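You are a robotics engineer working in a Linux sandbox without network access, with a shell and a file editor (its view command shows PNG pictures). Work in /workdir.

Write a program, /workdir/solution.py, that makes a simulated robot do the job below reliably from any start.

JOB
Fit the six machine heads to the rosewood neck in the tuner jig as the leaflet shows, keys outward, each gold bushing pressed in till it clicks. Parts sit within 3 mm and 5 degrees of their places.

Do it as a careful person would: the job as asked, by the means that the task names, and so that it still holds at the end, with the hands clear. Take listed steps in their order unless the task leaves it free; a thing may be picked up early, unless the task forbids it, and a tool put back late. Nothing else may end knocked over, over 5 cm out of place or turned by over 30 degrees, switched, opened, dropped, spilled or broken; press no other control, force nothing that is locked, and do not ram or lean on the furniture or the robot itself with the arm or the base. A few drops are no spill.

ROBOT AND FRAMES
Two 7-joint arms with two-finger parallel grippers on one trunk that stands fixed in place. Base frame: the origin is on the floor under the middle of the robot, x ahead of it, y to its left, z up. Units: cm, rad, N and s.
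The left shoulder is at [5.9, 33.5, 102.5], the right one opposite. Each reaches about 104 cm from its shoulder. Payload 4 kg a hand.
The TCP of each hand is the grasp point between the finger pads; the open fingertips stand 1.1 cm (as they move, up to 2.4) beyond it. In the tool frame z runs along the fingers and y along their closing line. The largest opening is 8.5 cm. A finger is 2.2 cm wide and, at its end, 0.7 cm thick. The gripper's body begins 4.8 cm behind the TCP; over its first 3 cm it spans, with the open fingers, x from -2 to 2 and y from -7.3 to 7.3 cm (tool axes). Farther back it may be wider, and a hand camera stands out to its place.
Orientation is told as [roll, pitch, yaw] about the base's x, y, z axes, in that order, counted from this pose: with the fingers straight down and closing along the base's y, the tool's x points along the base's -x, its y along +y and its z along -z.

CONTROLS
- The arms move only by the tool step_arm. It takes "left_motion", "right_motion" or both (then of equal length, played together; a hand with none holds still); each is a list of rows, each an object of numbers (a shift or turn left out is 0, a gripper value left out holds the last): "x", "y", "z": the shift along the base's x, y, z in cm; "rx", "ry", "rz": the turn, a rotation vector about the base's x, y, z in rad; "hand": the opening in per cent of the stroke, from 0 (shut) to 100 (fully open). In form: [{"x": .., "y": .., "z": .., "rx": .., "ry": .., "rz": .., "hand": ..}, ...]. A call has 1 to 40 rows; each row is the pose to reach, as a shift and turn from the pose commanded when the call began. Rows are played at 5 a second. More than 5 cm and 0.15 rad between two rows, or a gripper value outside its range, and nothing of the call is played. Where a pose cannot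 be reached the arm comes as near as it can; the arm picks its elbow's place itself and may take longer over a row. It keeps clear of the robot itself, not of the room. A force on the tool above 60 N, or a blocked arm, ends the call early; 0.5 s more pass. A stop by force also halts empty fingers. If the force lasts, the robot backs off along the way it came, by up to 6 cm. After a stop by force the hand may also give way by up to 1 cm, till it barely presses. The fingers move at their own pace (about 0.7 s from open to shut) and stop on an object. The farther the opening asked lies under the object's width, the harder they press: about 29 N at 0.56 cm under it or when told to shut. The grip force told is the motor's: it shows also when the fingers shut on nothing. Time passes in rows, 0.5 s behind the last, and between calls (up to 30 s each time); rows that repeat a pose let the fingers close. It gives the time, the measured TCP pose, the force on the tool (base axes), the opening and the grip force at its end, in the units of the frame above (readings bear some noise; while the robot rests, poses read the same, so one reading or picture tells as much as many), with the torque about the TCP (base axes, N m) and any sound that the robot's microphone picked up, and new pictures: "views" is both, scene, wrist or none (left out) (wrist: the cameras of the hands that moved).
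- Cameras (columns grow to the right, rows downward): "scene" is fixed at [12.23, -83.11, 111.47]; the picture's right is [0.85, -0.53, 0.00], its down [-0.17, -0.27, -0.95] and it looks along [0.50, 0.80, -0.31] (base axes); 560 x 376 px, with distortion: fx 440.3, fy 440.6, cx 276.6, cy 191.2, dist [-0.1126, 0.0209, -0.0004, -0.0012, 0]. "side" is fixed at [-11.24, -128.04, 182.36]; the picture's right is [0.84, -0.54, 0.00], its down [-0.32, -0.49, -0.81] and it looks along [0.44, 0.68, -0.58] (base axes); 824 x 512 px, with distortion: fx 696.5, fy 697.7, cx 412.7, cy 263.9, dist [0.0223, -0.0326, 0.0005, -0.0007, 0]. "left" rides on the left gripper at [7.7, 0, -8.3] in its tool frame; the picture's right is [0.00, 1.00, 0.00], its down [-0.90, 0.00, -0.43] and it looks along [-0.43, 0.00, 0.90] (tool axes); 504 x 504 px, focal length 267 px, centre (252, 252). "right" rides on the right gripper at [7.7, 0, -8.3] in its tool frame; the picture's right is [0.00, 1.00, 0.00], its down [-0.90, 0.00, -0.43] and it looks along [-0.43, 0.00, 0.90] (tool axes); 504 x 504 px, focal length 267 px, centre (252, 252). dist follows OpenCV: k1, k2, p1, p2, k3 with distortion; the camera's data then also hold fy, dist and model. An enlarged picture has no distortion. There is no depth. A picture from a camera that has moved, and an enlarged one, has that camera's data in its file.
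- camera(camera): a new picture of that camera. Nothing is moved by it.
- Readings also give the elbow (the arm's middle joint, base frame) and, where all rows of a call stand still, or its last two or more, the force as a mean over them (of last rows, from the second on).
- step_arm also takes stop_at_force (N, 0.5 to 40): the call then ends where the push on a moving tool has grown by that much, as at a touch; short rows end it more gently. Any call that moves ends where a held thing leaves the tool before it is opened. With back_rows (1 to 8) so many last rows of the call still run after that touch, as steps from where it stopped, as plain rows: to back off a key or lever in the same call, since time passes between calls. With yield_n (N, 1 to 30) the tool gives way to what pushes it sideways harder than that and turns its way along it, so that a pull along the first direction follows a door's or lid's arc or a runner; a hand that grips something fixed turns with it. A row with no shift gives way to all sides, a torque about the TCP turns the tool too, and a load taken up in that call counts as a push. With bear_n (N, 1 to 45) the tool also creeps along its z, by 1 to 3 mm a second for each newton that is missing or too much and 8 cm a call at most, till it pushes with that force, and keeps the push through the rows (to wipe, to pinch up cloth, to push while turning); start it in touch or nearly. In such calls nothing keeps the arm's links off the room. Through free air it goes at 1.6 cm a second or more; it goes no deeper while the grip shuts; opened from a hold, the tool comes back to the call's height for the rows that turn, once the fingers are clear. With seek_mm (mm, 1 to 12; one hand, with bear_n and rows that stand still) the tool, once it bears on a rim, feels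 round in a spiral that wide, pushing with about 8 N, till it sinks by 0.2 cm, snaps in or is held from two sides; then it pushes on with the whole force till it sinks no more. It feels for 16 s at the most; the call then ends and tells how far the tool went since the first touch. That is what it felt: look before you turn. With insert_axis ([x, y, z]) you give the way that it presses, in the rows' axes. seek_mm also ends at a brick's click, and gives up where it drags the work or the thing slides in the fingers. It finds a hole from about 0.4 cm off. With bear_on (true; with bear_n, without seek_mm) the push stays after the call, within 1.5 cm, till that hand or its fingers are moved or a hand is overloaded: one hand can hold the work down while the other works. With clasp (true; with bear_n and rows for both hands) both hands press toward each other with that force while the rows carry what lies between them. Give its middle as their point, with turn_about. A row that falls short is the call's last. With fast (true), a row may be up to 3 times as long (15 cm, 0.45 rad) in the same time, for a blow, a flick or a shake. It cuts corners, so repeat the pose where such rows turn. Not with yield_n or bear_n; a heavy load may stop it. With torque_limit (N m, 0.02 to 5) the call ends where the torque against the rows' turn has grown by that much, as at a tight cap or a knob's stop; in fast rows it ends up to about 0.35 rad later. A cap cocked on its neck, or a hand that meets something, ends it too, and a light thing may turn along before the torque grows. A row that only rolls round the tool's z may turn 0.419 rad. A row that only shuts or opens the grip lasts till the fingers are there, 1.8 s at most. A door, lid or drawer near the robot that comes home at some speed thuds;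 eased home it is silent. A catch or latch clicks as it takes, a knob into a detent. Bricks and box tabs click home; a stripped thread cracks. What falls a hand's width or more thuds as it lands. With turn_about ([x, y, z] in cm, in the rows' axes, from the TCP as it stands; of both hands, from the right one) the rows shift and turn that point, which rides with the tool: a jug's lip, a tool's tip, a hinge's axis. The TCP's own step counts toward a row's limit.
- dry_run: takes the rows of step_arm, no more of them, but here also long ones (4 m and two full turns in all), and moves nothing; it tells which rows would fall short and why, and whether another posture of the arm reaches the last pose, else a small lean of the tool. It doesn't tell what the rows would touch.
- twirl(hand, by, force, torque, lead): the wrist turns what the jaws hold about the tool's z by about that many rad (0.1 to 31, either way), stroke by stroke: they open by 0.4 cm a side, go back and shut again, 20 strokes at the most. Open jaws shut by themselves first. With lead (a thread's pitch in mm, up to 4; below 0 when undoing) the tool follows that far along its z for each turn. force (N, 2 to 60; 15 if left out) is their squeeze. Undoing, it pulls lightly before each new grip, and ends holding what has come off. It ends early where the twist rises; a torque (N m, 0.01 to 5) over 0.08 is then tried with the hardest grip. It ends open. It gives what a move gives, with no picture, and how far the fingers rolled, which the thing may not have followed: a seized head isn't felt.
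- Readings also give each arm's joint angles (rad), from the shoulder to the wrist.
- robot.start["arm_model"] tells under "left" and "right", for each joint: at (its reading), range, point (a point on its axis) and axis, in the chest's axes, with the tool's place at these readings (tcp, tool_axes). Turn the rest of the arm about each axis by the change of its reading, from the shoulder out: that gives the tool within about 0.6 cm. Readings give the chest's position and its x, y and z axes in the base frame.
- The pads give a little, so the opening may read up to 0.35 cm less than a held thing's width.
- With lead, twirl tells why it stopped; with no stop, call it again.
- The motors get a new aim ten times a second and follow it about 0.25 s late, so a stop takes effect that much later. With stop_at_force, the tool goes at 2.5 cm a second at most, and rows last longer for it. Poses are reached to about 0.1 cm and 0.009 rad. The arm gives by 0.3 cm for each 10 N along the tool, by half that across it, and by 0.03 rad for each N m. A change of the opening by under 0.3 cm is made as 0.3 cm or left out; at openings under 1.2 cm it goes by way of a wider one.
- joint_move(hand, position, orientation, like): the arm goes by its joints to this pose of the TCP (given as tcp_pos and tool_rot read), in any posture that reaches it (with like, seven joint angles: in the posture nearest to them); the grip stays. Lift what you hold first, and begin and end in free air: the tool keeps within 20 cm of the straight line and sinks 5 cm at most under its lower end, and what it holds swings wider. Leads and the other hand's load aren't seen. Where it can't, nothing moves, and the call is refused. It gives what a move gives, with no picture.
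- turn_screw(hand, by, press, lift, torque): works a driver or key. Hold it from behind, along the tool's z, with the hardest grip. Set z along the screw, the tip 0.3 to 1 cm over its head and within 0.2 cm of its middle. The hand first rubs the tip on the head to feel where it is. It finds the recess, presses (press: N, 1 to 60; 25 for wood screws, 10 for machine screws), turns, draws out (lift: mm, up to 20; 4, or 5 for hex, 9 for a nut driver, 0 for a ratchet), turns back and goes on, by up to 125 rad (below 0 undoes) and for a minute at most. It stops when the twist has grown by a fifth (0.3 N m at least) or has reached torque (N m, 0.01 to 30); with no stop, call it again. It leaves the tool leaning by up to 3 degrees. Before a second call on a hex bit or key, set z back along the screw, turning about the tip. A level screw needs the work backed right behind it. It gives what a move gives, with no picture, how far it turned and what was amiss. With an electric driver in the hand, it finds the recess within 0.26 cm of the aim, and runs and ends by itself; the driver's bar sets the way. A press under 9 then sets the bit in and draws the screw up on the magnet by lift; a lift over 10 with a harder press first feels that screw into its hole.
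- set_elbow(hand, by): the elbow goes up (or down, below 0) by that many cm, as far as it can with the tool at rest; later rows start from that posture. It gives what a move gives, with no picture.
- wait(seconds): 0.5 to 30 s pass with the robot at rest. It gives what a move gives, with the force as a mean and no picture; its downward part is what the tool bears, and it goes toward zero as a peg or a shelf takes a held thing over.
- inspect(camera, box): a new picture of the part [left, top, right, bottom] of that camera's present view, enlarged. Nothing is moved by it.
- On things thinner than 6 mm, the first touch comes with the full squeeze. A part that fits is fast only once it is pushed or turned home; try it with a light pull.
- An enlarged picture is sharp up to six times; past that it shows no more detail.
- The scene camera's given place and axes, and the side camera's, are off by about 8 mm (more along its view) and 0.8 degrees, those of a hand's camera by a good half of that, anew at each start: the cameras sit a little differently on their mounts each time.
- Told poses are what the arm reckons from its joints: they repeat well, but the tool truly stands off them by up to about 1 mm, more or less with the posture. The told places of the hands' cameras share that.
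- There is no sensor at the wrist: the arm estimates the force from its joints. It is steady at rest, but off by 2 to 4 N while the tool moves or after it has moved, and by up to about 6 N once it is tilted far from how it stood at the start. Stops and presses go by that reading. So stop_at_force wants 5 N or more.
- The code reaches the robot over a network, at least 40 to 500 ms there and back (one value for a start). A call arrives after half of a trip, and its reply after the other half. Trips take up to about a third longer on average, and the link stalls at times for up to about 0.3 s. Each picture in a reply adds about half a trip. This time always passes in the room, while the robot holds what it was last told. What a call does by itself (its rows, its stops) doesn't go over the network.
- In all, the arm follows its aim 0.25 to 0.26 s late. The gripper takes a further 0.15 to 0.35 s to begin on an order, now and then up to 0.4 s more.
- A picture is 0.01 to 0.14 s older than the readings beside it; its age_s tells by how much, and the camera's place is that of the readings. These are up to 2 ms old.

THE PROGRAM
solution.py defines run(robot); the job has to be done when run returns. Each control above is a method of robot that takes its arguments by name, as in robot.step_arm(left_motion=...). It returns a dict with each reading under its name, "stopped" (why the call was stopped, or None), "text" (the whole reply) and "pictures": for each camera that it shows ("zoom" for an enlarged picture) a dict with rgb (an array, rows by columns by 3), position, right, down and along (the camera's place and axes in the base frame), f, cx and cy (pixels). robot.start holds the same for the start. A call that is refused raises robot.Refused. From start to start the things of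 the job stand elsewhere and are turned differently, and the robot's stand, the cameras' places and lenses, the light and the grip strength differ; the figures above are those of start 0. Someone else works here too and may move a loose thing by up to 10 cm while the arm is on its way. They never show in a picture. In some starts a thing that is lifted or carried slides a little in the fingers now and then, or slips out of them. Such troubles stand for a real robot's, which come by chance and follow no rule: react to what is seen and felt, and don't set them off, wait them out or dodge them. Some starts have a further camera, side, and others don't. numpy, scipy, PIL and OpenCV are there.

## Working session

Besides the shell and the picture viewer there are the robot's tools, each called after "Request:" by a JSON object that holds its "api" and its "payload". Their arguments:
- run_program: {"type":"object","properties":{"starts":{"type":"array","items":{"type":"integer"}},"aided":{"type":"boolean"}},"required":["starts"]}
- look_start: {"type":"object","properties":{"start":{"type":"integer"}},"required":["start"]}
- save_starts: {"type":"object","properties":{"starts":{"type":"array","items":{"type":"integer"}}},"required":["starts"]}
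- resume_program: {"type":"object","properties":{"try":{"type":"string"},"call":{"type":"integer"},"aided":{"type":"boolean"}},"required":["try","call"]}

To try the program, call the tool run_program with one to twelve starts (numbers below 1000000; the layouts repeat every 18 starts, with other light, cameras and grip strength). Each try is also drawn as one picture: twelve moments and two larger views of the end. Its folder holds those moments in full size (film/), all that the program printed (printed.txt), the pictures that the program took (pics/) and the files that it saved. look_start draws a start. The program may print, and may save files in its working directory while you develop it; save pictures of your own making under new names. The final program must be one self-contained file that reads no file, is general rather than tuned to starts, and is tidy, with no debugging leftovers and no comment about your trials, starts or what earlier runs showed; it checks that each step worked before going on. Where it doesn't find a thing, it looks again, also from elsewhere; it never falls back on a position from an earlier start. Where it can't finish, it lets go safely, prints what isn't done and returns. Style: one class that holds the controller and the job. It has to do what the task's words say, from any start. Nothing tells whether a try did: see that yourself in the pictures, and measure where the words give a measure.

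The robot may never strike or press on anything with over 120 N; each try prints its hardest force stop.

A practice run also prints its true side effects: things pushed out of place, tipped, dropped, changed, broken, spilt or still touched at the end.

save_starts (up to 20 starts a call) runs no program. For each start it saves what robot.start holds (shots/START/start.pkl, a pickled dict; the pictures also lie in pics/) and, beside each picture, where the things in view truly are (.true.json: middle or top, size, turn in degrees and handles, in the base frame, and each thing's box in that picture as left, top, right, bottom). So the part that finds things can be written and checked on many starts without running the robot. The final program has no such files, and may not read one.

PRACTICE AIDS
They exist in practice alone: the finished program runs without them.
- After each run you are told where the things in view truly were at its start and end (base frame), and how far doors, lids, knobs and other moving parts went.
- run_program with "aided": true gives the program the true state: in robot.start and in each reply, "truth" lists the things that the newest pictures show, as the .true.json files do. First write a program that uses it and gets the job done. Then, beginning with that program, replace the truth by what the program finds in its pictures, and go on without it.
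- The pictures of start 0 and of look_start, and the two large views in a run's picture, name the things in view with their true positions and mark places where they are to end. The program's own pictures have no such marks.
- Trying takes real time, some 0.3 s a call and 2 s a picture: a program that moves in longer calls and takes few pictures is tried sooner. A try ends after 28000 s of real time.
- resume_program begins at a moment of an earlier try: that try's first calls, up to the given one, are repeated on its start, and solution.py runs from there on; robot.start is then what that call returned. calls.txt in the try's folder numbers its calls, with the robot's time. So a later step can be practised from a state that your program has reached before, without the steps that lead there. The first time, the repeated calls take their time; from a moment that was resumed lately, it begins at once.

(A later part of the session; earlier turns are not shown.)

```bash
cd /workdir; cat src/b_vision.py
```

```text
# ---------------------------------------------------------------- pictures
# A view holds a picture with its lens, the camera's pose and the pixels that nothing hides.

def make_view(picture, mount, tool, opening):
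    """The camera's place is reckoned from the tool's, so that both err alike."""
    axes = np.c_[picture["right"], picture["down"], picture["along"]]
    told = frame(place(tool, CAMERA_AT), Rotation.from_matrix(axes).as_rotvec())
    rgb = cv2.GaussianBlur(picture["rgb"].astype(np.float32), (0, 0), 0.7)
    view = {"rgb": rgb, "f": picture["f"], "centre": np.array([picture["cx"], picture["cy"]]),
            "told": told, "camera": told @ mount, "tool": tool,
            "free": np.ones(rgb.shape[:2], np.uint8)}
    return hiding(view, [(gripper_solids(opening)[:8], tool)], 0.04)


def pixels_of(view, points):
    local = (points - view["camera"][:3, 3]) @ view["camera"][:3, :3]
    return view["f"] * local[..., :2] / np.maximum(local[..., 2:], 0.3) + view["centre"]


def pixel_size(view, point):
    """The size of a pixel at this point, in cm."""
    return max((point - view["camera"][:3, 3]) @ view["camera"][:3, 2], 1.0) / view["f"]


def hiding(view, things, margin=0.15):
    """The view without the pixels that these (solids, pose) cover."""
    free = view["free"].copy()
    for solids, pose in things:
        for solid in solids + np.array([0, 0, 0, 1, 1, 1, 1]) * margin:
            outline = pixels_of(view, place(pose, corners_of(solid)))
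            cv2.fillConvexPoly(free, cv2.convexHull(outline.astype(np.int32)), 0)
    return {**view, "free": free}


def sample(image, pixels, blend=cv2.INTER_LINEAR):
    """The image's values at these pixels; 0 outside it."""
    count = pixels.size // 2
    spots = np.zeros((-(-count // 1024) * 1024 + 1024, 2), np.float32)
    spots[:count] = pixels.reshape(-1, 2) - 0.5
    values = cv2.remap(image, spots.reshape(-1, 1024, 2), None, blend)
    return values.reshape(len(spots), -1)[:count].reshape(pixels.shape[:-1] + image.shape[2:])


def is_free(view, pixels):
    return sample(view["free"], pixels, cv2.INTER_NEAREST) > 0


def outline_in(view, thing, pose, solid=True):
    """The model's outline as this view sees it: points, their outward normals, which show."""
    edges = thing["edges"]
    sight = unit(place(inverse(pose), view["camera"][:3, 3]) - edges[:, :3])
    normals = unit(np.cross(edges[:, 3:6], sight))
    normals[np.sum(normals * edges[:, 6:9], 1) < 0] *= -1
    points = edges[:, :3] + edges[:, 9:] * normals
    shows = np.abs(np.sum(sight * edges[:, 3:6], 1)) < 0.95
    if solid:
        steps = np.r_[0.12, np.arange(0.3, 4.5, 0.3)][:, None, None]
        shows &= depth_in(thing["solids"], points + steps * sight).min(0) > -0.04
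    return place(pose, points), normals @ pose[:3, :3].T, shows


def edge_profiles(view, thing, pose, reach):
    """Across the outline at each visible point: offsets in cm, and the picture's contrast there."""
    points, normals, shows = outline_in(view, thing, pose)
    size = pixel_size(view, pose[:3, 3])
    pixels = pixels_of(view, points)
    across = pixels_of(view, points + size * normals) - pixels
    along = across[:, ::-1] * (1, -1)
    steps = np.arange(-np.ceil(reach / size) - 2, np.ceil(reach / size) + 2.1, 0.5)
    spots = pixels[:, None] + steps[:, None] * across[:, None]
    colours = sum(sample(view["rgb"], spots + side * along[:, None]) for side in (-1, 0, 1)) / 3
    colours = np.sqrt(colours + 8)
    contrast = np.linalg.norm(colours[:, 4:] - colours[:, :-4], axis=2)
    free = is_free(view, spots)
    contrast *= free[:, 4:] & free[:, :-4]
    shows &= is_free(view, pixels)
    return points[shows], normals[shows], steps[2:-2] * size, contrast[shows], size


def fit(thing, pose, views, reach=0.3, slack=(1, 1, 1, 0.5, 0.5, 0.5), pivot=(0, 0, 0)):
    """Move the model onto the edges in the views. Gives its pose and the share that is borne out.

    slack is how far it may be expected to move: in cm at the pivot along the base's axes, and in
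    rad about them.
    """
    prior = pose
    stiffness = np.diag(1 / np.square(slack, dtype=float))
    for width in np.geomspace(reach / 2, 0.025, 4):
        found = [edge_profiles(view, thing, pose, 2.5 * width) for view in views]
        origin, change = place(pose, pivot), np.zeros(6)
        astray = np.r_[origin - place(prior, pivot), turn_between(prior, pose)]
        for _ in range(6):
            matrix, pull = stiffness.copy(), -stiffness @ astray
            for points, normals, offsets, contrast, size in found:
                slopes = np.c_[normals, np.cross(points - origin, normals)]
                spread = max(width, size)
                near = np.exp(-0.5 * ((offsets - (slopes @ change)[:, None]) / spread) ** 2)
                peaks = contrast ** 4 / (contrast.max(1, keepdims=True) ** 4 + 0.05) * near
                weights = peaks.max(1, initial=0) / (0.02 + 2 * spread) ** 2
                aims = peaks @ offsets / (peaks.sum(1) + 1e-9)
                matrix += slopes.T @ (slopes * weights[:, None])
                pull += slopes.T @ (aims * weights)
            change = np.linalg.solve(matrix, pull)
        pose = frame(change[:3]) @ turned(pose, change[3:], origin)
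    return pose, support(thing, pose, views)


def support(thing, pose, views):
    """The share of the model's visible outline that has an edge of the pictures on it.

    Each view may be off by the little that the arm errs about its camera's place.
    """
    total, count = 0, 0
    nudges = np.array([(*nudge, 0) for nudge in itertools.product((-0.05, 0, 0.05), repeat=2)])
    for view in views:
        _, normals, offsets, contrast, size = edge_profiles(view, thing, pose, 0.18)
        shifts = nudges @ view["camera"][:3, :3].T @ normals.T
        best = (contrast * (np.abs(offsets - shifts[..., None]) <= max(0.04, 0.7 * size))).max(2)
        total += (np.minimum(best / 0.8, 1) * (best / (contrast.max(1) + 1e-6)) ** 2).sum(1).max()
        count += len(normals)
    return total / max(count, min(0.25 * len(thing["edges"]), 32))


def warmth(view):
    red, _, blue = np.moveaxis(view["rgb"], 2, 0)
    return (red - blue) / (view["rgb"].sum(2) + 30)


def lightness(view):
    values = np.log(view["rgb"][..., 0] + view["rgb"][..., 1] + 20)
    return values - np.median(values[view["free"] > 0])


def box(half_x, low_y, high_y, x=0.0):
    return [(x - half_x, low_y), (x + half_x, low_y), (x + half_x, high_y), (x - half_x, high_y)]


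# How the flat things look from above: the measure, the extent, the height of the face over the
# model's origin, and the polygons to paint with their values.
JIG_LOOK = (warmth, (9.5, 13), POCKET_DEPTH,
            [(box(8, -20, 10.3), 0.25), (box(4.3, -7, 7), -0.35)]
            + [(box(1.2, y - 1.1, y + 1.1, x), 0.15) for x, y, _ in SEATS])
NECK_LOOK = (lightness, (5.5, 11), HEADSTOCK,
             [(HEADSTOCK_OUTLINE, 0.6), (box(2.2, -12, -9.8), -0.4)]
             + [(box(0.45, y - 0.45, y + 0.45, x), -1.0) for x, y, _ in SEATS])
BOARD_LOOK = (warmth, (17, 11), 0.0, [(box(15.5, -9.5, 9.5), 0.15), (box(15.1, -9.1, 9.1), -0.2)])


def find_flat(look, views, middle, span, heights, yaws, cell=0.25):
    """The pose within span of middle where a flat thing's look fits best, and how well it does."""
    measure, extent, face, polygons = look
    cells = np.round(np.array(extent) / cell).astype(int)
    template = np.zeros(2 * cells[::-1] + 1, np.float32)
    for polygon, value in polygons:
        corners = np.round((np.array(polygon) / cell + cells) * 16).astype(np.int32)
        cv2.fillPoly(template, [corners], value, shift=4)
    template = cv2.GaussianBlur(template, (0, 0), 0.8)
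    half = int((span + max(extent)) / cell)
    steps = np.arange(-half, half + 1) * cell
    grid = np.stack([*np.meshgrid(steps, steps), np.zeros((len(steps),) * 2)], -1)
    images = [measure(view) for view in views]
    best = (None, -1.0)
    for height in heights:
        origin = np.array([middle[0], middle[1], height])
        total, count = 0, 1e-3
        for view, image in zip(views, images):
            pixels = pixels_of(view, grid + origin + face * UP)
            free = is_free(view, pixels)
            total, count = total + sample(image, pixels) * free, count + free
        mosaic = cv2.GaussianBlur((total / count).astype(np.float32), (0, 0), 0.8)
        mosaic[::2, ::2] += 0.03
        for yaw in yaws:
            turn = cv2.getRotationMatrix2D((half, half), yaw / DEG, 1)
            upright = cv2.warpAffine(mosaic, turn, mosaic.shape, borderMode=cv2.BORDER_REFLECT)
            scores = cv2.matchTemplate(upright, template, cv2.TM_CCOEFF_NORMED)
            _, score, _, spot = cv2.minMaxLoc(scores)
            if score > best[1]:
                best = (flat(origin, yaw) @ frame((*(spot + cells - half) * cell, 0)), score)
    return best


def calibrated(views, jig):
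    """The camera's true place on its mount and the jig's pose, from views all round the plate."""
    spots, seen = JIG["edges"][::9, :3], []
    for view in views:
        rough, _ = find_flat(JIG_LOOK, [view], jig[:3, 3], 3, jig[2, 3] + np.arange(-1.5, 1.6, 0.5),
                             [yaw_of(jig)], 0.2)
        fitted, _ = fit(JIG, rough, [view], 0.5, (1, 1, 1, 0.03, 0.03, 0.05))
        seen.append(pixels_of(view, place(fitted, spots)))

    def misses(values):
        mount, points = frame(values[:3], values[3:6]), place(flat(values[6:9], values[9]), spots)
        errors = [(pixels_of({**view, "camera": view["told"] @ mount}, points) - pixels).ravel()
                  * pixel_size(view, jig[:3, 3]) for view, pixels in zip(views, seen)]
        return np.r_[np.concatenate(errors), 0.3 * values[:3], 15 * values[3:6]]

    start = np.r_[np.zeros(6), jig[:3, 3], yaw_of(jig)]
    values = least_squares(misses, start, loss="soft_l1", f_scale=0.1).x
    return frame(values[:3], values[3:6]), flat(values[6:9], values[9]), np.std(misses(values))


def blurred(view, image, width, point):
    return cv2.GaussianBlur(image, (0, 0), width / pixel_size(view, point))


def ivory_spots(view, point):
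    white = np.log(view["rgb"].min(2) + 20)
    return blurred(view, white, 0.25, point) - blurred(view, white, 1.0, point)


def goldness(view):
    red, green, blue = np.moveaxis(view["rgb"], 2, 0)
    return np.clip((np.minimum(red, green) - blue) / (green + 20) * 5 - 1.25, 0, 1)


def bright_spots(view, point):
    bright = np.log(view["rgb"][..., 0] + 40) + 0.4 * goldness(view)
    return 1.5 * (blurred(view, bright, 0.5, point) - blurred(view, bright, 1.2, point))


def busyness(view, point):
    """Where the picture has edges close by."""
    colours = blurred(view, np.sqrt(view["rgb"] + 8), 0.06, point)
    slope = np.sqrt(sum(np.gradient(colours, axis=axis) ** 2 for axis in (0, 1)).sum(2))
    return blurred(view, np.minimum(slope / pixel_size(view, point) / 8, 1), 0.25, point)


def seen_in(views, images, points, doubt=0.7):
    """What the views agree on at these points: their mean less their scatter."""
    total, squares, count = 0, 0, 1e-6
    for view, image in zip(views, images):
        pixels = pixels_of(view, points)
        free = is_free(view, pixels)
        values = sample(image, pixels) * free
        total, squares, count = total + values, squares + values ** 2, count + free
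    scatter = np.sqrt(np.maximum(squares / count - (total / count) ** 2, 0))
    return (total / (count + 0.5) - doubt * scatter) * (count > 1.5)


def landmarks(thing, views, middle, span, floor, count):
    """The likeliest spots within span of middle for a head's key or for a bushing."""
    middle = np.array([middle[0], middle[1], floor + 1.5])
    steps = [np.arange(-reach, reach, 0.25) for reach in np.broadcast_to(span, 2)]
    grid = middle + np.stack(np.meshgrid(*steps, np.arange(-1.0, 3.7, 0.35)), -1).reshape(-1, 3)
    images = [(ivory_spots if thing is HEAD else bright_spots)(view, middle) for view in views]
    grid = grid[seen_in(views, images, grid) > 0.05]
    weights = 1.0
    if thing is BUSHING:
        golds = [blurred(view, goldness(view), 0.7, middle) for view in views]
        weights = np.minimum(seen_in(views, golds, grid, -1) / 0.04, 1)
    found = []
    while len(grid) and len(found) < count:
        scores = seen_in(views, images, grid) * weights
        if scores.max() < 0.08:
            break
        found.append((grid[np.argmax(scores)], scores.max()))
        for view, image in zip(views, images):
            spot = pixels_of(view, found[-1][0]).astype(int).tolist()
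            cv2.circle(image, spot, int(1.05 / pixel_size(view, found[-1][0])), 0, -1)
    return found


def attitudes(tilts, step, spins):
    """Rotation matrices, spread evenly over these tilts, with so many spins about the axis."""
    angles = [(heading, tilt, spin - heading) for tilt in tilts
              for heading in np.linspace(0, 2 * np.pi, int(2 * np.pi * np.sin(tilt) / step) + 2)[1:]
              for spin in np.arange(spins) * 2 * np.pi / spins]
    return Rotation.from_euler("ZYZ", angles).as_matrix()


HEAD_TURNS = attitudes(np.arange(0, 151, 15) * DEG, 15 * DEG, 30)
HEAD_SKELETON = np.array([(2, 0, 0.9), (0.8, 0.8, 1.2), (0.8, -0.8, 1.2), (-0.8, 0.8, 1.2),
                          (-0.8, -0.8, 1.2), (0, 0, 1.6), (0, 0, 2.4), (0, 0, 3.2), (0, 0, 3.8)])
BUSHING_TURNS = attitudes(np.array([45, 90, 135]) * DEG, 40 * DEG, 1)
LEVEL = (1, 1, 1, 0.003, 0.003, 0.5)


def hull_of(thing, pose):
    return place(pose, np.vstack([corners_of(solid) for solid in thing["solids"]]))


def posed(turn, landmark, spot):
    pose = np.eye(4)
    pose[:3, :3], pose[:3, 3] = turn, spot - turn @ landmark
    return pose


def best_of(thing, fits, floor):
    """The best borne out of the fits that do not sink into the floor."""
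    fits = [each for each in fits if hull_of(thing, each[0])[:, 2].min() > floor - 0.35]
    return max(fits, key=lambda each: each[1], default=(np.eye(4), 0.0))


def head_at(views, key, floor):
    """The pose of the head whose key is at this spot, and its support."""
    points = key + np.einsum("nij,mj->nmi", HEAD_TURNS, HEAD_SKELETON - KEY)
    ranks = seen_in(views, [busyness(view, key) for view in views], points).mean(1)
    ranks[points[..., 2].min(1) < floor - 0.4] = 0
    fits = [(np.eye(4), 0.0)]
    while len(fits) < 16 and ranks.max() > 0:
        best = np.argmax(ranks)
        ranks[np.linalg.norm(points - points[best], axis=2).max(1) < 1.1] = 0
        fits.append(fit(HEAD, posed(HEAD_TURNS[best], KEY, key), views, 0.6))
    return best_of(HEAD, fits, floor)


def bushing_at(views, spot, floor):
    """The pose of the bushing at this spot, and its support. Standing is likelier than lying."""
    standing = [fit(BUSHING, frame(spot + rise * UP, (tilt, 0, 0)) @ frame((0, 0, -middle)),
                    views, 0.4, LEVEL)
                for tilt, middle in ((0, 1.4), (np.pi, 0.6)) for rise in (-0.4, 0, 0.4)]
    lying = [fit(BUSHING, posed(turn, 0.8 * UP, spot - 0.2 * UP), views, 0.5)
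             for turn in BUSHING_TURNS]
    fits = [(pose, share + 0.06 * (pose[2, 2] < 0)) for pose, share in standing]
    return best_of(BUSHING, fits + [(pose, share - 0.04) for pose, share in lying], floor)


def heads_in(views, middle, span, floor, count):
    """Up to count heads within span of middle, the best borne out first."""
    fits = []
    for key, _ in landmarks(HEAD, views, middle, span, floor, 3 * count + 2):
        if all(share < 0.7 or depth_in(HEAD["solids"], place(inverse(pose), key)) > 0.6
               for pose, share in fits):
            fits.append(head_at(views, key, floor))
    kept = []
    for pose, share in sorted(fits, key=lambda each: -each[1]):
        spots = place(pose, [KEY, (0, 0, 0.65), (0, 0, 3)])
        if all(depth_in(HEAD["solids"], place(inverse(other), spots)).min() > 0.3
               for other, _ in kept):
            kept.append((pose, share))
    return kept[:count]
```

```bash
cd /workdir; cat src/c_planning.py
```

```text
# ---------------------------------------------------------------- planning

MAP_CORNER, MAP_CELL, MAP_SHAPE = np.array([10.0, -80.0]), 0.1, (1600, 1100)


def map_cells(points):
    return (points[..., :2] - MAP_CORNER) / MAP_CELL


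def height_map(things, floor):
    """The height of what stands on the table, cell by cell."""
    heights = np.full(MAP_SHAPE, floor, np.float32)
    hulls = [place(pose, corners_of(solid)) for thing, pose in things for solid in thing["solids"]]
    for hull in sorted(hulls, key=lambda points: points[:, 2].max()):
        outline = cv2.convexHull(map_cells(hull).astype(np.int32))
        cv2.fillConvexPoly(heights, outline, max(float(hull[:, 2].max()), floor))
    return heights


def widened(heights, margin):
    size = 2 * round(margin / MAP_CELL) + 1
    return cv2.dilate(heights, cv2.getStructuringElement(cv2.MORPH_ELLIPSE, (size, size)))


def headroom(heights, points):
    """How high the lowest of each set of points is over the map."""
    return (points[..., 2] - sample(heights, map_cells(points), cv2.INTER_NEAREST)).min(-1)


def gripper_skin(width, opening):
    """Points on the gripper, whose fingers sweep from this opening to that width."""
    solids = np.vstack([gripper_solids(opening), gripper_solids(width)[:2]])
    points = []
    for solid in solids:
        finger = solid[2] > 0
        half = solid[3:6] + (0 if finger else 0.25)
        axes = [np.linspace(-1, 1, int(2 * size / (0.8 if finger else 1.6)) + 2) for size in half]
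        grid = np.array(list(itertools.product(*axes)))
        points.append(solid[:3] + grid[np.abs(grid).max(1) == 1] * half)
    return np.vstack(points)


def strain(hand, tools):
    """How awkward these poses are for the arm; infinite where it cannot take them."""
    reach = np.linalg.norm(wrists_of(tools) - SHOULDER[hand], axis=-1)
    twist = np.abs(twist_of(hand, tools))
    cost = (0.25 * np.maximum(reach - 70, 0) + 0.04 * np.maximum(45 - reach, 0) + (twist / 2.4) ** 4
            + 4 * np.clip(1 - bend_of(hand, tools) / 0.6, 0, 1.1) ** 2)
    return np.where((reach > 28) & (reach < 72.3) & (twist < 150 * DEG), cost, np.inf)


def lean_of(tools):
    return np.arctan2(tools[..., 2, 0], -tools[..., 2, 2])


def posture_cost(tools):
    """The strain of these poses of the left hand, and how far they are from upright."""
    lean, roll = lean_of(tools), np.abs(tools[..., 2, 1])
    cost = strain(LEFT, tools) + ((lean - 0.2) / 0.9) ** 4 + (roll / 0.25) ** 2
    return np.where((lean > -50 * DEG) & (lean < 68 * DEG) & (roll < 0.42), cost, np.inf)


def opening_for(thing):
    return thing["width"] + 1.2


# Shifts of the fingers in the plane of their pads, from where the middle of their end is at the
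# middle of the stretch to be held.
GRIP_SHIFTS = np.array([frame((across, 0, deeper)) for across in np.arange(-0.9, 1.0, 0.15)
                        for deeper in np.arange(-0.1, 1.15, 0.1)])


def looseness(thing, grips):
    """How poorly these grips hold the part; infinite where they miss it or run into it."""
    tip = tip_reach(thing["width"])
    line = np.linspace(*thing["span"], 9)[:, None] * UP
    local = (line - grips[:, None, :3, 3]) @ grips[:, :3, :3]
    bite = np.minimum(1.1 - np.abs(local[..., 0]), tip - local[..., 2])
    ends = grips[:, 2] @ np.array([(x, 0, z, 1) for x in (-1.1, 1.1) for z in (tip, tip - 4)]).T
    cost = 4 * (1 - np.clip(bite / 0.5, 0, 1).mean(1))
    return np.where((bite.max(1) > 0.28) & (ends.min(1) > thing["shoulder"]), cost, np.inf)


def crowding(tools, skin, maps):
    """How near the gripper comes to the things around; infinite where it would touch them."""
    points = skin @ tools[:, :3, :3].transpose(0, 2, 1) + tools[:, None, :3, 3]
    tight, loose = (headroom(heights, points) for heights in maps)
    cost = 4 * np.maximum(0.3 - tight, 0) + np.clip(0.1 - loose, 0, 1)
    return np.where(tight > 0.08, cost, np.inf)


def basic_grips(thing):
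    """The tool's poses in the part's frame, and what each costs.

    A head is best held so that the fingers do not hide its key from the camera.
    """
    middle, tip = np.mean(thing["span"]) * UP, tip_reach(thing["width"]) * UP
    headings = np.arange(0, 360, 15) * DEG if thing is HEAD else [0.0]
    grips = np.array([with_point_at(tool_pose((0, 0, 0), heading, lean), tip, middle)
                      for heading in headings for lean in np.arange(-165, 180, 7.5) * DEG])
    key = np.einsum("nij,ni->nj", grips[:, :3, :3], KEY - grips[:, :3, 3])
    return grips, 3.0 * (thing is HEAD) * ((key[:, 0] < 0) & (np.abs(key[:, 1]) < 2.7))


def grip_options(thing, pose, targets, maps):
    """Ways to take the part from its pose to one of the (pose, cost) targets, the best first.

    Each is a cost, the part's pose (a bushing's with any spin), the grip and the target's index.
    """
    spins = [0.0] if thing is HEAD else np.arange(0, 360, 10) * DEG
    starts = np.array([pose @ flat((0, 0, 0), spin) for spin in spins])
    ends = np.array([target for target, _ in targets])
    grips, grip_costs = basic_grips(thing)
    start_costs = posture_cost(starts[:, None] @ grips) + grip_costs
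    end_costs = (posture_cost(ends[:, None] @ grips) + np.array([[cost] for _, cost in targets])
                 + ((lean_of(ends[:, None] @ grips) - 0.3) / 0.9) ** 2)
    skin = gripper_skin(thing["width"], opening_for(thing))

    def easiest(poses, costs, shifted):
        """For each shift of the grip, the least cost among these poses and which one has it."""
        totals = np.full((len(poses), len(shifted)), np.inf)
        for index in np.argsort(costs)[:60]:
            if costs[index] < totals.min() + 0.3:
                totals[index] = costs[index] + crowding(poses[index] @ shifted, skin, maps)
        return totals.min(0), totals.argmin(0)

    bounds, options = start_costs.min(0) + end_costs.min(0), []
    for grip in np.argsort(bounds):
        if bounds[grip] >= min([option[0] for option in options], default=np.inf) + 1:
            break
        shifted = grips[grip] @ GRIP_SHIFTS
        shifted = shifted[np.isfinite(looseness(thing, shifted))]
        if len(shifted):
            taking, start = easiest(starts, start_costs[:, grip], shifted)
            leaving, end = easiest(ends, end_costs[:, grip], shifted)
            totals = looseness(thing, shifted) + taking + leaving
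            best = np.argmin(totals)
            options.append((totals[best], starts[start[best]], shifted[best], end[best]))
    return sorted((each for each in options if each[0] < np.inf), key=lambda each: each[0])


def resting(thing, attitude_pose, spot):
    """The part in this attitude with its middle over the spot, just touching its level."""
    pose = with_point_at(attitude_pose, thing["middle"], spot)
    return raised(pose, spot[2] - hull_of(thing, pose)[:, 2].min())


def rests(thing, attitude_pose, spot, cost_of):
    """The (pose, cost) of the part at the spot in this attitude at any yaw, set down or let drop."""
    turns = [flat(spot, yaw) @ attitude_pose for yaw in np.arange(0, 360, 20) * DEG]
    return [(raised(resting(thing, turn, spot), drop), cost_of(turn) + 4 * drop)
            for turn in turns for drop in (0, 0.25)]


def upright_rests(thing, spot, place_pose):
    """Ways to stand the part at the spot; a head is best left turned as in its place."""
    return rests(thing, np.eye(4), spot,
                 lambda turn: (thing is HEAD) * (1 - turn[:3, 0] @ place_pose[:3, 0]))


def lying_rests(thing, pose, spot):
    """Ways to lay the part at the spot; it is best left lying across the arm's direction."""
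    tilt, outward = tilt_of(pose), flat(spot, bearing(LEFT, spot))[:3, 0]
    if thing is BUSHING:
        turns = [frame(turn=(0, side * aim * DEG, 0)) for aim in (90, 105) for side in (1, -1)]
    else:
        axis = unit(swing_of(unit(pose[:3, 2] + (1e-3, 0, 0))))
        turns = [frame(turn=axis * (min(tilt, 105 * DEG) - tilt)) @ pose]
    return [rest for attitude_pose in turns for rest in rests(
        thing, attitude_pose, spot, lambda turn: 2 * abs(turn[:3, 2] @ outward) - 3 * min(turn[2, 2], 0))]


def viewpoints(point, offsets, twists=(0, -0.8, 0.8, -1.6, 1.6), height=19.0):
    """Easy poses for the left camera to see the point from, near these offsets from over it.

    The offsets count out along the arm's direction and to its left, the twists from it.
    """
    heading = bearing(LEFT, point)
    choices = list(itertools.product(range(-12, 20), twists))
    tools = np.array([[looking(place(flat(point, heading), (out - back, side, height)), point,
                               heading + twist) for out, side in offsets]
                      for back, twist in choices])
    return tools[np.argmin(strain(LEFT, tools).max(1) + np.square(choices) @ (0.04, 0.05))]


def overhead(point, height):
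    """An easy pose for the left camera over the point, with the hand away from the right one."""
    return viewpoints(point, [(0, 0)], [-np.pi / 2 - bearing(LEFT, point)], height)[0]
```

```bash
cd /workdir; sed -n 1,360p src/d_job.py
```

```text
# ---------------------------------------------------------------- the job

PARKED = {LEFT: tool_pose((55, 30, 105), 0, 0.3), RIGHT: tool_pose((38, -42, 105), 120 * DEG, 0)}
HOME_JOINTS = [0.0, 0.3, 0.0, 1.7, 0.0, 0.9, 0.0]

# How far a fit may move a thing: along the base's axes, then about them.
SLIDING = (1, 1, 0.02, 0.002, 0.002, 0.1)
IN_GRIP = (0.3, 0.4, 0.15, 0.03, 0.004, 0.02)
ON_POST = (0.3, 0.3, 0.1, 0.005, 0.005, 0.005)

ON_NECK = BODY_HEIGHT + HEADSTOCK - SLEEVE
ALL_SEATS = set(range(len(SEATS)))


class TunerFitter:
    """Holds what is known of the scene and works through the leaflet.

    A step that finds something amiss raises RuntimeError; the loop above it then frees the hands,
    looks afresh and goes on from what it sees.
    """

    def __init__(self, robot):
        self.robot = robot
        self.reading = dict(robot.start)
        self.aim = {hand: self.tool(hand) for hand in (LEFT, RIGHT)}
        self.mount, self.lens = np.eye(4), None
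        self.table = self.jig = self.neck = self.neck_home = self.board = None
        self.loose = []
        self.held = self.neck_in_hand = None
        self.seated, self.pressed, self.neck_laid = set(), set(), False
        self.surveys = self.detours = 0
        self.just_surveyed = self.neck_moved = self.finished = False

    # ------------------------------------------------------------ moving

    def tool(self, hand):
        turn = Rotation.from_euler("xyz", self.reading[hand + "_tool_rot"]).as_rotvec()
        return frame(self.reading[hand + "_tcp_pos"], turn) @ FINGERS_DOWN

    def opening(self, hand):
        return self.reading[hand + "_opening"]

    def move(self, hand, goals, opening=None, step=4.0, touch=None, bearing_on=False):
        """Go through the goals, at most till the force grows by touch. Tells if they were reached.

        Rows count from the last commanded pose, which is not told. It is kept in self.aim and
        corrected by the readings whenever the hand is free.
        """
        path = path_through(hand, [self.aim[hand], *goals], step) + goals[-1:]
        limit = {} if touch is None else {"stop_at_force": touch}
        while path:
            count = 40 if np.linalg.norm(turn_between(path[0], path[:20][-1])) < 1 else 20
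            part, path = path[:count], path[count:]
            rows = rows_along(self.aim[hand], part, opening)
            reply = self.robot.step_arm(**{hand + "_motion": rows}, **limit)
            self.reading.update(reply)
            self.aim[hand] = part[-1]
            log("move", hand, part[-1][:3, 3], self.tool(hand)[:3, 3] - part[-1][:3, 3], turn_between(part[-1], self.tool(hand)) / DEG, self.reading[hand + "_contact_force"], self.opening(hand), (reply["stopped"] or "")[:90], [line for line in reply["text"].split("\n") if "reach" in line or "heard" in line])  #DBG
            if reply["stopped"] or "out of reach" in reply["text"]:
                self.aim[hand] = self.tool(hand)
                return False
        if not bearing_on:
            aim, tool = self.aim[hand], self.tool(hand)
            share = 1.0 if distance(aim, tool) > 0.22 else 0.25
            aim = turned(aim, share * turn_between(aim, tool), aim[:3, 3])
            self.aim[hand] = frame(share * (tool[:3, 3] - aim[:3, 3])) @ aim
        return True

    def route(self, start, goal):
        """Up, across above all that stands on the table, and down to the goal."""
        level = self.table + 11
        lifted = [raised(pose, level - pose[2, 3]) for pose in (start, goal) if pose[2, 3] < level]
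        return lifted + [goal]

    def travel(self, hand, goal, opening=None):
        step = 2.5 if self.held else 4.0
        if not self.move(hand, self.route(self.aim[hand], goal), opening, step):
            raise RuntimeError(f"the {hand} hand was stopped on its way")

    def shift(self, hand, goal, opening=None, step=1.0):
        """A short straight move near the work."""
        if not self.move(hand, [goal], opening, step, touch=12):
            raise RuntimeError(f"the {hand} hand met something")

    def lower(self, hand, goals, touch):
        """Go gently down through the goals; gives how far above the last the hand was held up."""
        self.move(hand, goals, step=0.25, touch=touch, bearing_on=True)
        return self.tool(hand)[2, 3] - goals[-1][2, 3]

    def set_opening(self, hand, opening):
        rows = rows_along(self.aim[hand], [self.aim[hand]] * 3, opening)
        self.reading.update(self.robot.step_arm(**{hand + "_motion": rows}))
        log("grip", hand, opening, self.opening(hand), self.reading["stopped"], self.reading[hand + "_contact_force"], [line for line in self.reading["text"].split("\n") if "heard" in line])  #DBG
        return self.opening(hand)

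    def in_reach(self, hand, goals):
        path = path_through(hand, [self.aim[hand], *goals], 40, 0.5)[:40]
        reply = self.robot.dry_run(**{hand + "_motion": rows_along(self.aim[hand], path)})
        log("dry", reply["text"][:200])  #DBG
        return "fall short" not in reply["text"]

    def park(self, hand):
        """Take the hand aside, and the left arm into a posture with room to turn either way."""
        aim = self.aim[hand]
        if aim[2, 3] < 97:
            inward = 0.1 * (SHOULDER[hand] - aim[:3, 3])
            self.move(hand, [raised(aim, 5), frame((*inward[:2], 98 - aim[2, 3])) @ aim])
        turn = Rotation.from_matrix((PARKED[hand] @ FINGERS_DOWN)[:3, :3]).as_euler("xyz")
        like = HOME_JOINTS if hand == LEFT else list(self.reading["right_joint angles"])
        self.reading.update(self.robot.joint_move(
            hand=hand, position=PARKED[hand][:3, 3].tolist(), orientation=turn.tolist(), like=like))
        self.aim[hand] = self.tool(hand)
        log("park", hand, self.aim[hand][:3, 3], self.reading[hand + "_joint angles"])  #DBG

    def unwind(self):
        """If the left wrist has flipped over, bring it back by way of the parking place."""
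        if not self.held and abs(self.reading["left_joint angles"][4]) > 1.6:
            self.park(LEFT)

    # ------------------------------------------------------------ looking

    def look(self, point=None, half=5.0):
        """The left camera's view, enlarged to half a width round the point if there is one."""
        tool = self.tool(LEFT)
        if point is None:
            reply = self.robot.camera(camera=LEFT)
            picture = reply["pictures"][LEFT]
        else:
            whole = {**self.lens, "camera": tool @ self.lens["in_tool"] @ self.mount}
            size = int(np.clip(half / pixel_size(whole, point), 42, whole["centre"].min()))
            u, v = np.clip(pixels_of(whole, point), size, 2 * whole["centre"] - size).astype(int)
            box = [int(u - size), int(v - size), int(u + size), int(v + size)]
            reply = self.robot.inspect(camera=LEFT, box=box)
            picture = reply["pictures"]["zoom"]
        view = make_view(picture, self.mount, tool, self.opening(LEFT))
        truth(reply, point)  #DBG
        if point is None:
            self.lens = {"f": view["f"], "centre": view["centre"],
                         "in_tool": inverse(tool) @ view["told"]}
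        return view

    def look_from(self, tool, point=None, half=5.0):
        self.unwind()
        self.travel(LEFT, tool, None if self.held else STROKE)
        return self.without_held(self.look(point, half))

    def look_round(self, point, half=5.0):
        """Three close views of a point, all from the side that is away from the clutter."""
        point = np.array([point[0], point[1], max(point[2], self.table + 2)])
        aside = np.clip(self.board[1, 3] + 2 - point[1], -6, 0)
        offsets = [(2, aside + 5.5), (-5, aside), (2, aside - 5.5)]
        return [self.look_from(tool, point, half) for tool in viewpoints(point, offsets)]

    def without_held(self, view):
        if not self.held:
            return view
        thing, in_tool = self.held
        return hiding(view, [(thing["solids"], view["tool"] @ in_tool)], 0.3)

    def find_jig(self):
        """Find the plate, or the headstock on it, from high up; look from other places if need be."""
        look, rise = (NECK_LOOK, BODY_HEIGHT) if self.neck_laid else (JIG_LOOK, 0)
        levels = np.arange(68, 84.0) if self.jig is None else [self.jig[2, 3] + rise]
        for x, height in ((62, 112), (68, 114), (56, 108)):
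            views = []
            for y in (25, 5, -12):
                eye = np.array([x + 0.15 * min(y, 0), y, height])
                self.move(LEFT, [raised(self.aim[LEFT], max(90 - self.aim[LEFT][2, 3], 0)),
                                 looking(eye, eye - UP, -np.pi / 2)])
                views.append(self.without_held(self.look()))
            pose, score = find_flat(look, views, (68, 0), 28, levels, np.arange(-30, 31, 5) * DEG)
            log("jig", pose[:3, 3], score)  #DBG
            if score > 0.5:
                self.jig = raised(pose, -rise)
                self.table = self.jig[2, 3] - JIG_BASE
                return
        raise RuntimeError("the jig was not found")

    def calibrate(self):
        """Find how the left camera truly sits, from views of the plate all round."""
        self.find_jig()
        middle = self.jig[:3, 3]
        tools = [viewpoints(middle, [(out, side)], [twist])[0] for twist, out, side in (
            (-2.2, 0, 0), (-1.1, -7, 0), (0, 0, 11), (0, 0, -11), (0.9, -6, 0), (1.9, 0, 0))]
        mount, jig, error = calibrated([self.look_from(tool, middle, 9.5) for tool in tools],
                                       self.jig)
        log("calibrated", mount[:3, 3], turn_between(np.eye(4), mount) / DEG, jig[:3, 3], yaw_of(jig) / DEG, error)  #DBG
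        if error > 0.06:
            raise RuntimeError("the views of the jig do not agree")
        self.mount, self.jig, self.table = mount, jig, jig[2, 3] - JIG_BASE

    def head_place(self, seat):
        return self.jig @ HEAD_PLACES[seat]

    def bushing_place(self, seat):
        return raised(self.head_place(seat), ON_NECK)

    def refit_jig(self, views, reach=0.4):
        """Measure the plate, or the heads in it, in these views. Tells whether it was found."""
        if self.neck_laid:
            jig, share = fit(KEYS_AND_TIPS, self.jig, views, reach, SLIDING)
            self.neck = raised(jig, BODY_HEIGHT)
        else:
            covers = [(HEAD["solids"], self.head_place(seat)) for seat in self.seated]
            views = [hiding(view, covers, 0.1) for view in views]
            jig, share = fit(JIG, self.jig, views, reach, SLIDING)
        log("refit jig", jig[:3, 3] - self.jig[:3, 3], yaw_of(jig) / DEG, share)  #DBG
        if share > 0.5:
            self.jig = jig
        return share > 0.5

    def locate_jig(self):
        """Measure the plate from close by, and search for it if it has been moved."""
        for _ in range(3):
            views = self.look_round(self.jig[:3, 3], 9.0)
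            if self.refit_jig(views, 0.8):
                return views
            self.find_jig()
        raise RuntimeError("the jig was not found again")

    def survey(self):
        """Look over the work area, from other places each time, and find what lies there."""
        x, y = self.jig[:2, 3] + np.array([(-7, -1), (-4, -9), (-10, -5)])[self.surveys % 3]
        self.surveys, self.just_surveyed = self.surveys + 1, True
        spots = [np.array([x + 4 * (-1) ** index, y + 7.5 * index, self.table]) for index in range(7)]
        views = [self.look_from(overhead(spot, 28)) for spot in spots]
        yaws = np.arange(-30, 31, 3) * DEG
        board, _ = find_flat(BOARD_LOOK, views, (x, y + 27), 22, [self.table + BOARD_HEIGHT], yaws)
        self.board, _ = fit(BOARD, board, views, 0.5, SLIDING)
        covers = [(HEAD["solids"], self.head_place(seat)) for seat in self.seated]
        middle, span = (x, y + 16), (24, 32)
        self.loose = []
        if not self.neck_laid:
            self.find_neck(views)
        covers.append((NECK["solids"], self.neck))
        if self.seated != ALL_SEATS:
            heads = heads_in([hiding(view, covers, 0.25) for view in views], middle, span,
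                             self.table, len(ALL_SEATS - self.seated))
            poses = [pose for pose, share in heads if share > 0.4]
            poses.sort(key=lambda pose: (distance(pose, self.jig) > 9, tilt_of(pose) > 15 * DEG))
            self.loose = [(HEAD, pose) for pose in poses]
            log("heads", [(place(pose, HEAD["middle"]).round(1), round(tilt_of(pose) / DEG), round(share, 2)) for pose, share in heads])  #DBG
            covers += [(HEAD["solids"], pose) for _, pose in self.loose]
        if self.neck_laid and self.surveys % 2:
            covers = [(POST["solids"], self.head_place(seat)) for seat in self.seated]
        covers += [(BUSHING["solids"], self.bushing_place(seat)) for seat in self.pressed]
        found = landmarks(BUSHING, [hiding(view, covers, 0.25) for view in views], middle, span,
                          self.table, len(ALL_SEATS - self.pressed) + 2 * self.neck_laid)
        log("bushings", [(spot.round(1), round(score, 2)) for spot, score in found], "board", self.board[:3, 3], "neck", self.neck[:3, 3])  #DBG
        self.loose += [(BUSHING, flat(spot - 1.3 * UP, 0)) for spot, _ in found]

    def find_neck(self, views):
        """Find the headstock, on the table or on the jig."""
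        levels = self.table + np.array([0, 1.4, 2.7, 4.1, 5.5])
        neck, score = find_flat(NECK_LOOK, views, self.jig[:2, 3] - (12, 0), 20, levels,
                                np.arange(-39, 40, 3) * DEG)
        on_table = neck[2, 3] < self.table + 2 and distance(neck, self.jig) > 11
        if on_table:
            neck = raised(neck, self.table - neck[2, 3])
        self.neck, share = fit(NECK, neck, views, 0.6,
                               SLIDING if on_table else (1, 1, 1, 0.05, 0.1, 0.1))
        log("found neck", self.neck[:3, 3], turn_between(np.eye(4), self.neck) / DEG, score, share)  #DBG
        if self.neck_home is None:
            self.neck_home = self.neck

    def examine(self, thing, pose):
        """The exact pose of the part that is expected here, from close views."""
        middle = place(pose, thing["middle"])
        views = self.look_round(middle, 5.5 if thing is HEAD else 4.0)
        if thing is HEAD:
            found = [fit(HEAD, pose, views, 0.5)]
            if found[0][1] < 0.75:
                covers = [(HEAD["solids"], self.head_place(seat)) for seat in self.seated]
                covers += [(other["solids"], at) for other, at in self.loose]
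                views = [hiding(view, covers, 0.1) for view in views]
                found += heads_in(views, middle, 4.0, self.table, 1)
        else:
            found = [bushing_at(views, spot, self.table)
                     for spot, _ in landmarks(BUSHING, views, middle, 1.5, self.table, 1)]
        pose, share = best_of(thing, found, self.table)
        log("examined", thing["name"], pose[:3, 3], tilt_of(pose) / DEG, yaw_of(pose) / DEG, share)  #DBG
        if share < 0.58:
            raise RuntimeError(f"a {thing['name']} is not where it was")
        if tilt_of(pose) < 3 * DEG:
            pose = levelled(pose)
        gaps = np.array([self.table, self.board[2, 3]]) - hull_of(thing, pose)[:, 2].min()
        return raised(pose, gaps[np.abs(gaps) < 0.25].sum())

    def examine_held(self):
        """Measure how the held part sits in the fingers, in which it may have slid."""
        thing, in_tool = self.held
        if abs(self.opening(LEFT) - thing["width"]) > 0.3:
            raise RuntimeError(f"the {thing['name']} has left the fingers")
        pose, pivot = self.tool(LEFT) @ in_tool, np.mean(thing["span"]) * UP
        view = self.look(place(pose, thing["middle"]), 5.0)
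        slack = (0.3, 0.3, 0.1, 0.04, 0.04, 0.15)
        found, far = (fit(thing, pose, [view], reach, slack, pivot) for reach in (0.4, 1.0))
        found = far if far[1] > found[1] + 0.12 else found
        log("held", place(inverse(view["tool"]), place(found[0], pivot)), place(found[0], pivot) - place(pose, pivot), turn_between(pose, found[0]) / DEG, found[1])  #DBG
        if found[1] < 0.45:
            raise RuntimeError(f"the {thing['name']} sits badly in the fingers")
        self.held = (thing, inverse(view["tool"]) @ found[0])
        return found[0]

    # ------------------------------------------------------------ handling the small parts

    def scene(self):
        things = [(JIG, self.jig), (NECK, self.neck), (BOARD, self.board)] + self.loose
        things += [(HEAD, self.head_place(seat)) for seat in self.seated]
        return things + [(BUSHING, self.bushing_place(seat)) for seat in self.pressed]

    def free_spot(self):
        """The place on the board with the most room round it, within easy reach."""
        level = self.board[2, 3]
        bare = np.abs(height_map(self.scene(), self.table) - level) < 0.05
        room = cv2.distanceTransform(bare.astype(np.uint8), cv2.DIST_L2, 5) * MAP_CELL
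        spots = np.argwhere(room > 0.5)[:, ::-1] * MAP_CELL + MAP_CORNER
        liked = place(self.board, (-3, -2, 0))[:2]
        scores = np.minimum(room[room > 0.5], 6) - 0.1 * np.linalg.norm(spots - liked, axis=1)
        return np.r_[spots[np.argmax(scores)], level]

    def plan(self, thing, pose):
        """The part's pose, a grip, where to take it, and the seat if that is its final place.

        A part that cannot go straight to its place is first stood on the board, or else laid
        there, or else just moved there. Each such detour makes the next one less welcome.
        """
        if thing is HEAD:
            seats = sorted(ALL_SEATS - self.seated)
            places = [(self.head_place(seat), 1.0 * (SEATS[seat][0] < 0)) for seat in seats]
        else:
            seat = min(self.seated - self.pressed)
            places = [(self.bushing_place(seat) @ flat(lift * UP, spin * DEG), lift)
                      for lift in (0.4, 0.8, 1.2) for spin in range(0, 360, 15)]
            seats = [seat] * len(places)
        spot = self.free_spot()
        stages = [places, upright_rests(thing, spot, places[0][0])]
        if tilt_of(pose) > 55 * DEG:
            stages.append(lying_rests(thing, pose, spot))
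        if tilt_of(pose) > 115 * DEG:
            stages.append(rests(thing, pose if thing is HEAD else frame(turn=(0, np.pi, 0)), spot,
                                lambda turn: 0.0))
        heights = height_map(self.scene(), self.table)
        clutter = height_map([(CLUTTER, self.board)], self.table)
        maps = widened(heights, 0.25), np.maximum(widened(heights, 0.7), clutter)
        best = (np.inf, None)
        for stage, targets in enumerate(stages):
            detour = 4 * stage * (1 + self.detours)
            options = grip_options(thing, pose, targets, maps) if detour < best[0] else []
            for cost, start, grip, index in options:
                target = targets[index][0]
                log("option", stage, round(cost, 2), (start @ grip)[:3, 3], attitude(LEFT, start @ grip)[2] / DEG, lean_of(start @ grip) / DEG, "->", (target @ grip)[:3, 3], attitude(LEFT, target @ grip)[2] / DEG, lean_of(target @ grip) / DEG, looseness(thing, grip[None]), tilt_of(target) / DEG, targets[index][1])  #DBG
                if cost + detour >= best[0]:
                    break
                if self.in_reach(LEFT, self.route(self.aim[LEFT], start @ grip)
                                 + self.route(start @ grip, target @ grip)):
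                    best = (cost + detour, (start, grip, target, None if stage else seats[index]))
                    break
        if best[1] is None:
```

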